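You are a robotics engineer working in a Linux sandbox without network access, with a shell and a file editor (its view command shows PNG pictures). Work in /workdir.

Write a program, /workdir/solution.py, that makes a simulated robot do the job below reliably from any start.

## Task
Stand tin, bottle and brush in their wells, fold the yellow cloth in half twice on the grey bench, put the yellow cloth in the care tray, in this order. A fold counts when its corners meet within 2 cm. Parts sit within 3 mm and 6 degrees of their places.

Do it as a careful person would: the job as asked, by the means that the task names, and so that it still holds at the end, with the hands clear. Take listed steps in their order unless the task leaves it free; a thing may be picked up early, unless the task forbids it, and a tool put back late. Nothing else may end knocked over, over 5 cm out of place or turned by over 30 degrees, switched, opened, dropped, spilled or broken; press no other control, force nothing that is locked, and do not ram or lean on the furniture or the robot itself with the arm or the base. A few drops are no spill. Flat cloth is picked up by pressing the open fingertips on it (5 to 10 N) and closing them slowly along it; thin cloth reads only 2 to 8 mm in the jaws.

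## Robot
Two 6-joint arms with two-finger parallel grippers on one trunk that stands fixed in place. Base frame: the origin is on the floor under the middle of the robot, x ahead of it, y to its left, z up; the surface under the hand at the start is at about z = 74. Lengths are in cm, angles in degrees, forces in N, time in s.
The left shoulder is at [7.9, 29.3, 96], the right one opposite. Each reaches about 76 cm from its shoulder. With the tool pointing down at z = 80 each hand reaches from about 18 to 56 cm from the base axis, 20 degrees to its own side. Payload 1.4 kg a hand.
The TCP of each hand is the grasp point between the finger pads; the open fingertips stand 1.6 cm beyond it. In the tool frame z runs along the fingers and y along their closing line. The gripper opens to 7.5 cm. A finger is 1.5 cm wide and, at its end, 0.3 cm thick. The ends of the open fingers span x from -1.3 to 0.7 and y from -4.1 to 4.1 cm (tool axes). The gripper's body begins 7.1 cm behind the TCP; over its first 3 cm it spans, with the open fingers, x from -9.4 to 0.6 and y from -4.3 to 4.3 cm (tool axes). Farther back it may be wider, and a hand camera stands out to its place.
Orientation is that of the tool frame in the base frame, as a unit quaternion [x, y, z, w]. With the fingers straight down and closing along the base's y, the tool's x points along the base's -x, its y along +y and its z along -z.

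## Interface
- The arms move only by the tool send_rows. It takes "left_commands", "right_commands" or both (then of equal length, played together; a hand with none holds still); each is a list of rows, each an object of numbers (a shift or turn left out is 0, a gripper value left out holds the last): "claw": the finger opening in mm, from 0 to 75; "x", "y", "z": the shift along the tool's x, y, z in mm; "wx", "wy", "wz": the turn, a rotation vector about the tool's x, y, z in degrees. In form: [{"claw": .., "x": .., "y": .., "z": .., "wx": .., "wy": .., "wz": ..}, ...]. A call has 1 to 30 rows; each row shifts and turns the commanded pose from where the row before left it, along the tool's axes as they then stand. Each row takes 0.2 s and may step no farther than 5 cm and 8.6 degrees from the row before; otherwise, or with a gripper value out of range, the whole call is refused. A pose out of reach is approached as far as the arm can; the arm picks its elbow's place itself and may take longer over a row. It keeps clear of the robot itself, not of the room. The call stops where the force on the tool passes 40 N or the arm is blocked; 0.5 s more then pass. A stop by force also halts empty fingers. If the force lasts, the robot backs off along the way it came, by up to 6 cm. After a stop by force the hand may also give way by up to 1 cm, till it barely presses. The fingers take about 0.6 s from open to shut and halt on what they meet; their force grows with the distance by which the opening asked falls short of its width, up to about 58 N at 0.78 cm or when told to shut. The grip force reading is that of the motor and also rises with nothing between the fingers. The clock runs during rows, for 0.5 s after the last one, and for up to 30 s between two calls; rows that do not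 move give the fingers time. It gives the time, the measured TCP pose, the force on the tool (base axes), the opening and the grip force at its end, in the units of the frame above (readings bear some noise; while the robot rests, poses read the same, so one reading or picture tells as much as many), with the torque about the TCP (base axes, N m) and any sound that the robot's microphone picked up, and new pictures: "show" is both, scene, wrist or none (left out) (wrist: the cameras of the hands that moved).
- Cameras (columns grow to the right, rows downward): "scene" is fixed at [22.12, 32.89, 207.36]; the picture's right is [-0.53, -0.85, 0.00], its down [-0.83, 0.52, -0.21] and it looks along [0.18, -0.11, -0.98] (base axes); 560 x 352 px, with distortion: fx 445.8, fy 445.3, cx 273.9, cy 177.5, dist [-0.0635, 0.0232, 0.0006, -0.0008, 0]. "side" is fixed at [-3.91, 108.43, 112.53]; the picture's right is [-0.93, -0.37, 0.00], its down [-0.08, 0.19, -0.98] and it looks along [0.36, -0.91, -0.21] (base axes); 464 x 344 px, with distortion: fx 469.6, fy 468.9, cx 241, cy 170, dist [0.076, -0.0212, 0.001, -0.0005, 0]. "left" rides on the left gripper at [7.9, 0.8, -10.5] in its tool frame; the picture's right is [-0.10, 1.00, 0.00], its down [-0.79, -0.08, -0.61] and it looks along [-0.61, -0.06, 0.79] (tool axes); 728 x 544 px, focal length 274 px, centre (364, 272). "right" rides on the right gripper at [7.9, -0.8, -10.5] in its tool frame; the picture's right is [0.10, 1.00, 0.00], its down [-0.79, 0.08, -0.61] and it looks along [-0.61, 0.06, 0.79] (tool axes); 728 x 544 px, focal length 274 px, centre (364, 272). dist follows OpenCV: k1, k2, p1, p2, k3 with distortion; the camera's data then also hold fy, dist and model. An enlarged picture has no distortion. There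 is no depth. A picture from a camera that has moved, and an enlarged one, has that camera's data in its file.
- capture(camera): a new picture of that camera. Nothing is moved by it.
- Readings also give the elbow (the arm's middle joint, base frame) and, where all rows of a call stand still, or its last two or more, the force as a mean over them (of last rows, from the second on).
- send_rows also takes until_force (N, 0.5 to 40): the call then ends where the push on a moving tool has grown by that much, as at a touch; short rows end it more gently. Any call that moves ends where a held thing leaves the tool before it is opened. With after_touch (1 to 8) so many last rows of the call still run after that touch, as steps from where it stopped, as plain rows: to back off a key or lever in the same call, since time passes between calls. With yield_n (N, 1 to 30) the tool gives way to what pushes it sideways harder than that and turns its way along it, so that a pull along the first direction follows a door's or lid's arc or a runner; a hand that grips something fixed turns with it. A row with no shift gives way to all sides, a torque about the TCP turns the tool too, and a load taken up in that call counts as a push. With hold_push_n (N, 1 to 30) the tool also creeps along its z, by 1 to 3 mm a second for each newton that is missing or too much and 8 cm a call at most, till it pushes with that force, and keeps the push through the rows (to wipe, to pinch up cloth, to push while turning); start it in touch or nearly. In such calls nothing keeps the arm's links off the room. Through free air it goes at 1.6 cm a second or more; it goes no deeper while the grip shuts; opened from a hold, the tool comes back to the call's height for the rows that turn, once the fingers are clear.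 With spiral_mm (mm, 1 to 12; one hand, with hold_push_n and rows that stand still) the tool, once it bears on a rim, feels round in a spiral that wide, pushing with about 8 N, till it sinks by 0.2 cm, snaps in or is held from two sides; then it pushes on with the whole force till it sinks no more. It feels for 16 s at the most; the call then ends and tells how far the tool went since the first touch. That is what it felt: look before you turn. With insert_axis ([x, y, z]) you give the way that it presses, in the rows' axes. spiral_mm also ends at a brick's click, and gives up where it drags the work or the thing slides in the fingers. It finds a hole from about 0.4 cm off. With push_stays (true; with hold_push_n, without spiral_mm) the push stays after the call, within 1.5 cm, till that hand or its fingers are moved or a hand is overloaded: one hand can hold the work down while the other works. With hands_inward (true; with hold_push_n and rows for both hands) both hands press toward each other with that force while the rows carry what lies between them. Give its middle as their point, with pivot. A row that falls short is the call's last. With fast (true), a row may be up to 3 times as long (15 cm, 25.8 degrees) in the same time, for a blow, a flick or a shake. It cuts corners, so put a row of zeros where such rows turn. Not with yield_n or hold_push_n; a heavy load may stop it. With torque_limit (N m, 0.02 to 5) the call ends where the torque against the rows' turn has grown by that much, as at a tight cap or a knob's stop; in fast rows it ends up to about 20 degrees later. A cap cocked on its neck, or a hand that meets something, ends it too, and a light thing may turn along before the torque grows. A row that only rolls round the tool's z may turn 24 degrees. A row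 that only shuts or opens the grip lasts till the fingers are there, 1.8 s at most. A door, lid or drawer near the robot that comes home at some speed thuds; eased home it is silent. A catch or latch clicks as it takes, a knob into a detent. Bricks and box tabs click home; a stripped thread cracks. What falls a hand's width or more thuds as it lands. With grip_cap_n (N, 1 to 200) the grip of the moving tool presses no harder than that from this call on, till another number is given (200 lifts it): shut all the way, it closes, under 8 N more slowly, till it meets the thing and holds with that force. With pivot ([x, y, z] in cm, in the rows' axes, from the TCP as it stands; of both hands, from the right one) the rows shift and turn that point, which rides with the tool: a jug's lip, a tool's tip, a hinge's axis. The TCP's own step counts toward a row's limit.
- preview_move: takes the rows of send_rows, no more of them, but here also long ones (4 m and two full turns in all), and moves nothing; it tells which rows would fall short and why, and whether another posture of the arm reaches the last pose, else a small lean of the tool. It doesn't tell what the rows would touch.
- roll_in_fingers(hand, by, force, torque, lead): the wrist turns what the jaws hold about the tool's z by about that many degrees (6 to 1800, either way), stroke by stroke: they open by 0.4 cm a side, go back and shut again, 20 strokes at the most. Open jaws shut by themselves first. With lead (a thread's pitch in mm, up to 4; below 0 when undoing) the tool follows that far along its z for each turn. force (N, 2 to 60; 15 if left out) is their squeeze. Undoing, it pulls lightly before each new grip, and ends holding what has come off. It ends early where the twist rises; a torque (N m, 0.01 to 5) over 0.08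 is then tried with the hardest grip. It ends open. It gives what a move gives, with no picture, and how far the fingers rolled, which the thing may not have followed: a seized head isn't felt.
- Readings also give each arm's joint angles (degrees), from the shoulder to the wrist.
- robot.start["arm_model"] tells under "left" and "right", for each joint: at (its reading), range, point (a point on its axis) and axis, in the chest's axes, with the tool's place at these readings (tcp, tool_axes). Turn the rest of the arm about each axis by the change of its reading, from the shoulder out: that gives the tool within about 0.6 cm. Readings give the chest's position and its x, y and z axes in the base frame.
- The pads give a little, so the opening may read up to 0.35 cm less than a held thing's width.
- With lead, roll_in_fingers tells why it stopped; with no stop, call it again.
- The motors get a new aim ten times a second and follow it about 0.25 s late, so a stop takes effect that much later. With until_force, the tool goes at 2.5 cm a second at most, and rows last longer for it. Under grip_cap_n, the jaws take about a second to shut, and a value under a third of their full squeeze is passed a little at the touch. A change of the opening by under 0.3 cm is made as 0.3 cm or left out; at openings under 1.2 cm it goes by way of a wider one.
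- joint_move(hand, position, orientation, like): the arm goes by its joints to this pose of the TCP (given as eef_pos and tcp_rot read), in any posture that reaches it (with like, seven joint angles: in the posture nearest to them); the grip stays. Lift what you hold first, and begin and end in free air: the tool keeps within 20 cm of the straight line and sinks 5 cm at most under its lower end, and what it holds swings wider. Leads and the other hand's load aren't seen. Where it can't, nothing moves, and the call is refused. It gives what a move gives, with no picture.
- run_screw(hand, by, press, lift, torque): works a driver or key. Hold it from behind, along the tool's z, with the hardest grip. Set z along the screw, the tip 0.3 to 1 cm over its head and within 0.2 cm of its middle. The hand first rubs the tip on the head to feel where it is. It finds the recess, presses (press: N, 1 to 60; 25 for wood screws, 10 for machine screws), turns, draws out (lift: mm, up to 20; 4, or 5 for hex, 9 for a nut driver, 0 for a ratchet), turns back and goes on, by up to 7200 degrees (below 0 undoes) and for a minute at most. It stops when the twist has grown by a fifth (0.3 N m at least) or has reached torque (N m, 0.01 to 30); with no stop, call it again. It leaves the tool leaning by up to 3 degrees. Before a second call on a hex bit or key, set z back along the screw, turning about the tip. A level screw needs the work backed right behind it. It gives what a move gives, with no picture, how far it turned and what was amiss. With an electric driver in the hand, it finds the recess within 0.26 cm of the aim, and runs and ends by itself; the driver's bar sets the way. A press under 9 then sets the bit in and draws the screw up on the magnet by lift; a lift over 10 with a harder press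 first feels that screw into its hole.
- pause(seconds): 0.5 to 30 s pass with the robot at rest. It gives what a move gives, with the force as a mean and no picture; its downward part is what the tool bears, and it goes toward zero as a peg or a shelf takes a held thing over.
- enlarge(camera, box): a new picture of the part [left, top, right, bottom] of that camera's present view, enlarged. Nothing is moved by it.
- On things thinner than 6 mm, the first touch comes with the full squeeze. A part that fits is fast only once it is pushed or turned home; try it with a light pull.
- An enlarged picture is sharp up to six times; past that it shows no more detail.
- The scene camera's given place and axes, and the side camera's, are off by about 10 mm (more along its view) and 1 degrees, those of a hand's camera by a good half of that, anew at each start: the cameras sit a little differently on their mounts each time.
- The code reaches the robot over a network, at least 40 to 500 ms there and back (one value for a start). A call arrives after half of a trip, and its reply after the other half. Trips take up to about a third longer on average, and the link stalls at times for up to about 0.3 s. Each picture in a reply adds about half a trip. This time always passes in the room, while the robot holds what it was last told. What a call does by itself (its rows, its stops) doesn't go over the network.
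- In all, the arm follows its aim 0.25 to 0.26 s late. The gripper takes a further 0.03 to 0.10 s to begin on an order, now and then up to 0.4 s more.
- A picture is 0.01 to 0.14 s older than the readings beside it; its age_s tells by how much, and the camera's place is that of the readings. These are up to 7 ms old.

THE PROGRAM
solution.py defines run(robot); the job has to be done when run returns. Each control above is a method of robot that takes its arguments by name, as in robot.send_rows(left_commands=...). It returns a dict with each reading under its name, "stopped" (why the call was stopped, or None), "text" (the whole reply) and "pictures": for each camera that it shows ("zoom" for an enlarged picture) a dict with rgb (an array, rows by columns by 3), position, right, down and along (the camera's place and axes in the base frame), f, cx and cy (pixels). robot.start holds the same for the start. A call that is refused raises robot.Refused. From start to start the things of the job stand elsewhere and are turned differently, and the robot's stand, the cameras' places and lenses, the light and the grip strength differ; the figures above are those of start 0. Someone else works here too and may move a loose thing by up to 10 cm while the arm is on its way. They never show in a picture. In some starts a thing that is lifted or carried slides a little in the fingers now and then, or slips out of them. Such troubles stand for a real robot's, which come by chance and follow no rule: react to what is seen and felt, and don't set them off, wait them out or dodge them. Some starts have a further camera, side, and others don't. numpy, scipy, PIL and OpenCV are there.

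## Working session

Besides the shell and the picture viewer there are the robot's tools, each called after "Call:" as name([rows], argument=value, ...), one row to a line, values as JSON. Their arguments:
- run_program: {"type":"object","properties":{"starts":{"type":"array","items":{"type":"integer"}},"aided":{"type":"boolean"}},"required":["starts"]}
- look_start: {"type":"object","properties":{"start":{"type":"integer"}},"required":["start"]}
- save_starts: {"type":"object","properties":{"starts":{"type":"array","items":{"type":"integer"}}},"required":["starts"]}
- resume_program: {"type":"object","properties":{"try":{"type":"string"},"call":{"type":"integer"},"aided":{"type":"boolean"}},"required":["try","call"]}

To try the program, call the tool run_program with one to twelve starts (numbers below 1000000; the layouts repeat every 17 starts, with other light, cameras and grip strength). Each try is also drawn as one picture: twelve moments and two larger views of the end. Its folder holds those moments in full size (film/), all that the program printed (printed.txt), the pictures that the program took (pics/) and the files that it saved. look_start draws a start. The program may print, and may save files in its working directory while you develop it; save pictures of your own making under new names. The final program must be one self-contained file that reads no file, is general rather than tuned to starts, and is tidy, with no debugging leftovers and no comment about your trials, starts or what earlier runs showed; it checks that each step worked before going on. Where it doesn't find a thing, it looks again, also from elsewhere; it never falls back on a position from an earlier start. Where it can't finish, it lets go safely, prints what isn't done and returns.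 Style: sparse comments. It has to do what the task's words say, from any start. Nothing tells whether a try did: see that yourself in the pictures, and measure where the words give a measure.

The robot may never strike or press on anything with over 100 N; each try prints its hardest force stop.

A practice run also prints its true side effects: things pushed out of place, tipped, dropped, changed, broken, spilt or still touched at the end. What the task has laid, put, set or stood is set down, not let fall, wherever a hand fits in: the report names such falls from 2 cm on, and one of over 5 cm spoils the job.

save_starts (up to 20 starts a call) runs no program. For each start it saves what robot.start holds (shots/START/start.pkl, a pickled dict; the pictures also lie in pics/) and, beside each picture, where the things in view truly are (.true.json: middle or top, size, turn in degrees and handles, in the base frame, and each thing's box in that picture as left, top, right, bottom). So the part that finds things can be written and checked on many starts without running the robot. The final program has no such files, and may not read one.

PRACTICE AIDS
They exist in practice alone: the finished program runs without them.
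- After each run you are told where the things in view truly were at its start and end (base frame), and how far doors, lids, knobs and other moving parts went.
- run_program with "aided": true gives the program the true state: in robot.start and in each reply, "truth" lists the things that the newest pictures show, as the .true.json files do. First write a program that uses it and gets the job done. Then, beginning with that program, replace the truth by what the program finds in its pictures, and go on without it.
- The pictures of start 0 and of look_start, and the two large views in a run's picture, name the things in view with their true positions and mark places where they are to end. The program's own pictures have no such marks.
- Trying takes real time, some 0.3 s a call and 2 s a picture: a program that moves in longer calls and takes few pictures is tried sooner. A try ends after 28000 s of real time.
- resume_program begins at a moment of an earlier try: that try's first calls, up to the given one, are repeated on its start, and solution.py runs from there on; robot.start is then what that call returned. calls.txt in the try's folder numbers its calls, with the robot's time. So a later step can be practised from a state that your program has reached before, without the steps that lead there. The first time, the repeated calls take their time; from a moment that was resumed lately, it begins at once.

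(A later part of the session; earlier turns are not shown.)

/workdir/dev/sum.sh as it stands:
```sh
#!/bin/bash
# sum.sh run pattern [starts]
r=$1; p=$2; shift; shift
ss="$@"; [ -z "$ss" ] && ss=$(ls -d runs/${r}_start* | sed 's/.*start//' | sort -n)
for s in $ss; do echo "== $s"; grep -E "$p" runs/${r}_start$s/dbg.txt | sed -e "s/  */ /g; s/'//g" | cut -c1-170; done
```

```bash
cd /workdir; dev/sum.sh 042 '^(V|LAY_|LANDED|UNFIN|TAKE_EDGE)' | sed -e 's/[][(),{}:]//g' | tr -d "'" | cut -c1-260; cat dev/y2.py dev/c1.py
```

```text
== 0
V 3 0 9
LAY_IN_TWO True -1.2 -0.1 0.0 1.2 0.5 0.3
TAKE_EDGE True 0.43 from tip -0.6 -2.4 1.1 -0.1 -1.6 -0.2
LANDED 3.7 -2.0 free 5.6 1.6 -0.4 dir -90
LAY_IN_FOUR hT 0.7 0.8 1.4 hB 1.3 2.2 0.5 fT 6.6 1.4 0.0 max 6.7 dir -91
TAKE_EDGE True 0.38 hT 1.4 0.7 0.5 hB 1.1 2.4 0.5 fT 6.3 2.0 0.0 max 6.6
LAY_IN_TRAY hT 1.2 1.1 0.6 hB 0.2 2.7 0.5 fT 5.2 3.9 0.0 max 6.5 at -10.0 10.4 0.4
== 1
V 4.5 0 9
LAY_IN_TWO True 0.5 0.3 0.3 0.4 1.1 0.6
TAKE_EDGE True 0.38 from tip -3.4 -3.2 1.0 -2.4 -2.7 0.7
LANDED 4.1 -0.6 free 7.6 2.1 0.0 dir -90
LAY_IN_FOUR hT 1.9 -1.5 0.0 hB 3.0 -0.9 0.1 fT 8.0 2.3 0.0 max 8.3 dir -105
TAKE_EDGE True 0.27 hT 3.4 -2.2 0.0 hB 3.1 -1.3 0.0 fT 7.9 2.3 0.0 max 8.2
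LAY_IN_TRAY hT 3.8 -2.6 0.0 hB 3.2 -1.7 0.2 fT 1.7 0.1 0.0 max 4.6 at -6.1 14.2 0.8
== 2
V 6.5 0 9
LAY_IN_TWO True -0.2 -0.4 0.4 0.9 0.4 0.4
TAKE_EDGE True 0.36 from tip -3.7 -6.4 1.8 -3.8 -4.1 -0.7
LANDED 0.5 -2.4 free 3.3 2.9 0.0 dir -90
LAY_IN_FOUR hT -0.0 -1.3 0.0 hB -0.6 0.6 0.2 fT 3.4 2.8 0.0 max 5.3 dir -89
TAKE_EDGE True 0.86 hT 0.9 -1.1 0.0 hB 0.1 0.5 0.2 fT 3.1 3.2 0.0 max 4.8
LAY_IN_TRAY hT 2.7 -2.5 -0.3 hB 1.1 -0.1 0.1 fT 0.3 0.0 -0.2 max 3.7 at -6.6 14.9 0.9
== 3
V 3 16 9
LAY_IN_TWO True 0.3 0.2 0.4 0.4 0.9 0.5
TAKE_EDGE True 0.25 from tip -1.4 -3.3 1.5 -0.4 -2.1 1.2
LANDED 2.3 -8.9 free -0.0 -0.4 0.2 dir -90
LAY_IN_FOUR hT -2.6 -1.0 2.0 hB -2.1 0.8 1.6 fT 0.1 -0.4 0.2 max 3.4 dir -98
TAKE_EDGE True 0.31 hT -0.6 -2.5 1.8 hB -0.7 -0.2 0.9 fT 0.1 -0.4 0.2 max 3.1
LAY_IN_TRAY hT 7.7 -2.5 -2.0 hB 7.3 -0.0 -1.8 fT 0.7 -0.1 -2.0 max 8.3 at -7.2 13.7 1.2
== 4
V 4.5 16 9
LAY_IN_TWO True 0.2 -0.3 0.2 0.7 0.6 0.5
TAKE_EDGE True 0.3 from tip -2.5 -3.7 2.2 -2.3 -2.7 -0.5
LANDED 1.1 -8.9 free 0.2 -0.1 0.2 dir -90
LAY_IN_FOUR hT -3.1 -0.5 2.7 hB -2.4 1.9 1.3 fT 0.1 -0.1 0.2 max 4.1 dir -93
TAKE_EDGE True 0.29 hT -2.2 -0.8 1.9 hB -2.1 1.6 1.2 fT 0.2 0.0 0.2 max 3.1
LAY_IN_TRAY hT 4.8 -0.6 -0.7 hB 4.7 1.2 -0.9 fT 1.0 -0.2 -1.3 max 4.9 at -6.6 14.7 1.3
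== 5
V 6.5 16 9
LAY_IN_TWO True 0.1 -0.2 0.2 0.6 0.7 0.6
TAKE_EDGE True 0.83 from tip -3.4 -4.3 0.5 -2.3 -3.5 -2.4
LANDED -0.2 -12.4 free 0.4 -0.2 0.2 dir -90
LAY_IN_FOUR hT -3.3 -1.1 0.0 hB 0.0 2.4 0.6 fT 0.3 -0.2 0.2 max 4.9 dir -87
TAKE_EDGE True 0.32 hT -2.8 -1.6 0.0 hB 0.2 2.4 0.5 fT 0.4 -0.2 0.2 max 5.1
LAY_IN_TRAY hT 5.8 -1.7 -2.1 hB 9.3 2.0 -1.9 fT 0.4 -0.3 -0.7 max 9.7 at -6.5 13.8 1.6
== 6
V 3 0 12
LAY_IN_TWO True -0.4 -0.4 0.3 1.0 0.5 0.7
TAKE_EDGE True 0.44 from tip -1.4 -3.8 1.1 -1.3 -2.2 -0.1
LANDED 3.7 -3.0 free 1.6 -0.5 -0.3 dir -90
LAY_IN_FOUR hT -0.5 -0.7 1.2 hB -0.1 0.9 0.1 fT 1.7 -0.2 0.0 max 2.5 dir -101
TAKE_EDGE True 0.31 hT 1.3 -0.8 0.0 hB 0.5 1.2 0.2 fT 1.7 -0.1 0.0 max 2.1
LAY_IN_TRAY hT 1.4 -1.5 -0.1 hB 1.2 1.1 0.2 fT 1.6 -0.5 0.0 max 2.6 at -5.7 13.7 0.8
== 7
V 4.5 0 12
LAY_IN_TWO True 0.1 -0.1 0.2 0.6 0.6 0.8
TAKE_EDGE True 0.41 from tip -3.1 -4.0 1.3 -2.3 -3.1 0.9
LANDED 0.3 -2.3 free 7.5 5.8 0.0 dir -90
LAY_IN_FOUR hT 1.9 -1.3 0.0 hB 1.7 0.5 0.2 fT 8.8 6.2 0.5 max 10.8 dir -115
TAKE_EDGE True 0.38 hT 2.1 -1.0 0.0 hB 2.3 0.7 0.2 fT 9.4 5.0 0.4 max 10.6
LAY_IN_TRAY hT 2.5 -1.1 0.0 hB 2.5 0.6 0.3 fT 3.1 -0.3 0.0 max 3.1 at -4.8 14.2 0.8
== 8
V 6.5 0 12
LAY_IN_TWO True -0.4 -0.3 0.1 0.4 0.6 0.6
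TAKE_EDGE True 0.59 from tip -2.6 -2.1 2.1 -3.5 -3.5 -0.2
LANDED -1.9 -5.6 free 0.1 2.9 0.0 dir -90
UNFINISHED the strips free end was not seen
== 9
V 3 22 9
LAY_IN_TWO True 0.4 0.1 0.1 0.3 0.9 0.6
TAKE_EDGE True 0.32 from tip -0.8 -3.1 1.2 -0.2 -2.0 1.2
LANDED 1.6 -1.9 free 3.5 -1.4 0.0 dir -90
LAY_IN_FOUR hT 2.4 -1.7 0.0 hB 2.4 0.2 0.2 fT 3.7 -2.2 0.0 max 4.3 dir -99
TAKE_EDGE True 0.34 hT 2.8 -2.2 0.1 hB 2.5 0.2 0.2 fT 3.8 -2.1 0.0 max 4.3
LAY_IN_TRAY hT 3.8 -1.7 0.0 hB 2.4 0.9 0.3 fT 3.9 -0.9 0.0 max 4.2 at -7.7 12.4 0.8
== 10
V 4.5 22 9
LAY_IN_TWO True -0.3 -0.1 0.4 0.5 0.9 0.7
TAKE_EDGE True 0.3 from tip -2.0 -3.5 2.8 -2.4 -2.5 -0.2
LANDED -1.0 -9.3 free 0.4 0.1 0.1 dir -90
LAY_IN_FOUR hT -3.2 -1.0 0.9 hB -1.3 1.9 1.1 fT 0.4 0.1 0.1 max 3.8 dir -86
TAKE_EDGE True 0.34 hT -2.5 -1.2 0.2 hB -1.1 1.9 0.8 fT 0.4 0.1 0.1 max 3.5
LAY_IN_TRAY hT 4.8 -2.0 -0.2 hB 6.1 2.1 0.1 fT 0.4 -0.0 -0.2 max 6.5 at -7.7 12.6 0.8
== 11
V 6.5 22 9
LAY_IN_TWO True -0.1 0.0 0.3 0.5 0.6 0.6
TAKE_EDGE True 0.22 from tip -3.9 -4.4 -1.1 -3.4 -4.3 -0.8
LANDED 2.7 -5.1 free -0.2 -0.2 0.1 dir -90
LAY_IN_FOUR hT -1.8 0.2 1.5 hB -0.2 0.5 1.6 fT -0.2 -0.2 0.1 max 2.3 dir -100
TAKE_EDGE True 0.33 hT -1.7 -0.9 0.8 hB -0.9 0.3 1.7 fT -0.3 -0.2 0.1 max 2.1
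LAY_IN_TRAY hT 3.8 -3.6 -2.1 hB 4.2 -1.5 -1.7 fT 1.0 -0.8 -2.0 max 5.6 at -5.6 15.0 1.3
@guarded
def run(robot):
    global END_INSET, ROLL, END_DRAG, LOW
    rig, k = begin(robot)
    END_INSET = (3, 4.5, 6.5)[k % 3]; ROLL, END_DRAG = [(0, 20), (16, 14), (0, 20), (22, 14)][k // 3]; LOW = 9 if k // 3 != 2 else 12; LOG('V', END_INSET, ROLL, LOW)
    do_cloth(rig, 1, -90)
KEYS = [(28.5, 45.5), (37, 31), (38.0, 37.8), (37, 33), (37.5, 35.1), (38, 27), (34, 36), (37, 25), (33, 30), (34.3, 29.8), (38, 41), (40, 28), (24.7, 28.8), (33, 44), (32, 34), (34, 38), (42, 27)]
def layout(robot):
    c = np.array([t for t in robot.start['truth'] if t['name'] == 'yellow cloth'][0]['own_corners'][0][:2])
    return int(np.argmin(np.linalg.norm(np.array(KEYS) - c, axis=1)))
RIG = []
def r1(a): return np.round(np.asarray(a, float), 1).ravel().tolist()
def TC(shot=None):
    rig = RIG[0]; C = true_corners(rig)
    if shot: zoom(rig, shot if shot in rig.robot.start['pictures'] else 'scene', C.mean(0) * [1, 1, 0] + [0, 0, max(C[:, 2].mean(), 77)], 18); C = true_corners(rig)
    if not hasattr(rig, 'o'): rig.o = np.argsort([(bearing(c - C.mean(0)) - 90) % 360 for c in C])
    return C[rig.o]
def rel(C, ref, way): return r1(np.array([(C - ref) @ way, (C - ref) @ np.cross(UP, way), C[..., 2] - BENCH]).T)
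def wrapf(name, after=None, before=None):
    f = globals()[name]
    def g(*a, **k):
        b = before(*a) if before else None
        r = f(*a, **k)
        if after: LOG(name.upper(), after(r, b, *a))
        return r
    globals()[name] = g
def mx(C): return 'max %.1f' % max(norm(a - b) for a in C for b in C)
def _cc(r, b, view, guess, *a):
    if r is None: return 'None'
    C = TC(); d = np.linalg.norm((C - r)[:, :2], axis=1); return [(int(i), r1((r - C[i])[:2]), r1(C[i, 2] - BENCH)) for i in np.argsort(d)[:2] if d[i] < 3]
wrapf('cloth_corner', _cc)
wrapf('find_edge', lambda r, b, rig, g, o, *a: r1((r - rig.tray[:3, 3] - [-24.5, 73.5, 0]) @ o))
wrapf('find_cloth', lambda r, b, rig: (r1((r.corners - TC())[:2, :2]), r1([r.length, r.width])))
wrapf('take_corners', lambda r, b, rig, c: (r is not None, rig.left.opening, rig.right.opening, [rel(C, tip_of(a.pose), AHEAD) for a, C in zip(rig.arms, TC('side'))]))
def g1(C): return r1(C[0] - C[3]), r1(C[1] - C[2])
wrapf('lay_in_two', lambda r, b, rig, *a: (r is not None, g1(TC('side'))))
def sdir(C): return 'dir %.0f' % bearing(C[1] + C[2] - C[0] - C[3])
def peek(rig, arm):
    if PEEK: rig.robot.enlarge(camera=arm.name, box=[224, 90, 504, 300])
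PEEK = True
HAND = 1
def order(): return ([0, 3], [1, 2]) if HAND > 0 else ([1, 2], [0, 3])
def stack(way, shot=None):
    C = TC(shot); h, f = order(); M = np.array([way, HAND * np.cross(UP, way), UP])
    return 'hT', r1(M @ (C[h[0]] - C[f[1]])), 'hB', r1(M @ (C[h[1]] - C[f[1]])), 'fT', r1(M @ (C[f[0]] - C[f[1]])), mx(C)
def _take(r, b, rig, arm, corner, along, inward, *a):
    peek(rig, arm); C = TC()
    if arm is rig.right: return r, arm.opening, stack(rig.way)
    return r, arm.opening, 'from tip', r1((C[order()[0]] - tip_of(arm.pose)) @ np.array([inward, along, UP]).T)
wrapf('take_edge', _take)
def LOOKED(rig, corner, way):
    C = TC('side'); rig.looked = 'free', r1(np.array([way, HAND * np.cross(UP, way), UP]) @ np.subtract(*C[order()[1]])), 'dir %.0f' % bearing(way)
    if not hasattr(rig, 'first'): rig.first = 1; LOG('LANDED', r1((C[order()[1][1]] - corner)[:2]), rig.looked)
def _four(r, b, rig, *a):
    rig.way = r[1]; peek(rig, rig.left); return stack(r[1], 'side'), 'dir %.0f' % bearing(r[1])
wrapf('lay_in_four', _four)
wrapf('lay_in_tray', lambda r, b, rig, *a: (park(rig, rig.right), stack(AHEAD if BY_CORNER and HAND < 0 else -LEFT, 'scene'), 'at', r1(apply(inverse(rig.tray), TC().mean(0))))[1:])
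def begin(robot):
    k = layout(robot); rig = setup(robot); rig.k = k; RIG.append(rig); TC(); return rig, k
```

```bash
cd /workdir; cat dev/pick.py; ls runs/042_start3/pics | tail -40; cat runs/042_start3/dbg.txt | cut -c1-200 | tail -20
```

```text
import sys,glob,subprocess,re,cv2,numpy as np
# usage: pick.py run starts camera indexes cols width [crop l,t,r,b]
run,starts,cam,idx,cols,w=sys.argv[1:7]; crop=[int(v) for v in sys.argv[7].split(',')] if len(sys.argv)>7 else None
ims=[]
for s in starts.split(','):
    f=sorted(glob.glob(f'runs/{run}_start{s}/pics/*_{cam}.png'))
    for i in idx.split(','):
        try: g=f[int(i)]
        except IndexError: g=f[-1]
        im=cv2.imread(g)
        if crop: im=im[crop[1]:crop[3],crop[0]:crop[2]]
        W=int(w); H=int(W*im.shape[0]/im.shape[1]) if not ims else ims[0].shape[0]
        im=cv2.resize(im,(W,H),interpolation=cv2.INTER_AREA if W<im.shape[1] else cv2.INTER_CUBIC)
        cv2.putText(im,s+':'+g.split('/')[-1][:-4],(3,14),0,0.5,(255,0,255),1); ims.append(im)
c=int(cols); ims+=[ims[0]*0]*(-len(ims)%c)
cv2.imwrite('t.png',np.vstack([np.hstack(ims[i:i+c]) for i in range(0,len(ims),c)]))
097_right.json
097_right.png
113_zoom.json
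113_zoom.png
120_left.json
120_left.png
121_right.json
121_right.png
123_left.json
123_left.png
124_right.json
124_right.png
131_zoom.json
131_zoom.png
138_left.json
138_left.png
145_left.json
145_left.png
162_zoom.json
162_zoom.png
168_zoom.json
168_zoom.png
170_left.json
170_left.png
172_left.json
172_left.png
174_left.json
174_left.png
181_zoom.json
181_zoom.png
182_zoom.json
182_zoom.png
189_right.json
189_right.png
194_right.json
194_right.png
208_zoom.json
208_zoom.png
217_zoom.json
217_zoom.png
  #166 send_rows t=244.4 real=3.4 {'right_commands': 5} r p=[43.87, -2.91, 76.05] F=[-1.0, -0.7, 1.7] T=[-0.02, 0.04, -0.03] w=4.09 g=0 
  #167 send_rows t=245.8 real=2.8 {'right_commands': 3} r p=[43.88, -2.9, 76.01] F=[-0.2, -0.8, 3.6] T=[-0.12, -0.07, -0.04] w=4.09 g=0 
  #168 send_rows t=247.1 real=3.1 {'right_commands': 3} r p=[43.89, -2.94, 76.01] F=[0.1, -0.3, 6.1] T=[-0.17, -0.01, -0.06] w=4.09 g=0 
  #169 send_rows t=248.4 real=2.6 {'right_commands': 3} r p=[43.9, -3.01, 76.02] F=[1.2, -0.5, 5.5] T=[-0.17, -0.01, -0.05] w=4.09 g=0 
  #170 send_rows t=249.7 real=2.7 {'right_commands': 3} r p=[43.85, -2.96, 76.02] F=[2.3, -0.6, 8.4] T=[-0.22, -0.07, -0.03] w=4.06 g=0 
  #171 send_rows t=251.4 real=4.4 {'right_commands': 5} r p=[43.79, -3.03, 75.79] F=[-4.5, -5.3, 7.5] T=[-0.08, -0.06, -0.03] w=2.21 g=1 
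  #172 send_rows t=253.1 real=5.7 {'right_commands': 3} r p=[44.13, -2.7, 75.74] F=[0.5, -0.2, 2.4] T=[-0.01, -0.08, 0.0] w=1.18 g=3 stopped in row 3 (right hand): the held thing left the tool; the co
  #173 send_rows t=254.6 real=6.0 {'right_commands': 4, 'grip_cap_n': 200} r p=[44.43, -0.22, 75.69] F=[-2.5, -2.7, 7.5] T=[0.05, 0.0, 0.07] w=0.34 g=52 
  #174 send_rows t=257.2 real=9.5 {'right_commands': 9} r p=[44.28, -0.46, 78.0] F=[0.2, -0.9, -2.7] T=[0.02, 0.01, 0.02] w=0.31 g=52 
  #175 enlarge t=257.2 real=1.8 {'camera': 'right', 'box': [224, 90, 504, 300]} 
TAKE_EDGE (True, 0.31, ('hT', [-0.6, -2.5, 1.8], 'hB', [-0.7, -0.2, 0.9], 'fT', [0.1, -0.4, 0.2], 'max 3.1'))
  #176 send_rows t=258.6 real=4.2 {'right_commands': 2} r p=[44.05, -1.1, 80.36] F=[4.5, 3.1, -0.2] T=[0.03, -0.01, -0.01] w=0.31 g=52 
  #177 send_rows t=265.4 real=23.9 {'right_commands': 30} r p=[57.37, -22.53, 77.49] F=[0.3, -0.3, 1.5] T=[0.05, 0.02, -0.08] w=0.31 g=52 
  #178 send_rows t=266.4 real=2.7 {'right_commands': 1} r p=[57.37, -22.53, 77.47] F=[1.6, -0.1, 2.3] T=[0.02, 0.04, -0.06] w=0.31 g=52 
  #179 send_rows t=267.9 real=4.1 {'right_commands': 4} r p=[57.37, -22.61, 77.46] F=[-1.1, 0.1, 1.1] T=[0.0, 0.08, -0.05] w=4.03 g=0 
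  #180 send_rows t=271.2 real=3.9 {'right_commands': 13} r p=[57.2, -22.83, 88.34] F=[0.3, 0.3, -2.0] T=[0.05, -0.03, -0.02] w=4.03 g=0 
  #181 joint_move t=273.1 real=2.4 {'hand': 'right'} r p=[24.91, -39.06, 95.64] F=[2.0, -0.1, 0.0] T=[0.01, -0.06, 0.03] w=4.03 g=0 
  #182 send_rows t=274.2 real=1.1 {'right_commands': 2} r p=[24.33, -38.85, 95.3] F=[-1.3, -0.4, -1.3] T=[-0.01, -0.04, 0.06] w=4.03 g=0 
  #183 enlarge t=274.2 real=0.9 {'camera': 'scene', 'box': [218, 152, 289, 196]} 
LAY_IN_TRAY (('hT', [7.7, -2.5, -2.0], 'hB', [7.3, -0.0, -1.8], 'fT', [0.7, -0.1, -2.0], 'max 8.3'), 'at', [-7.2, 13.7, 1.2])
```

```bash
cd /workdir; python3 dev/pick.py 042 3,4,10,11,6 zoom -5,-4,-3,-2,-1 5 380
```

```text
(no output)
```

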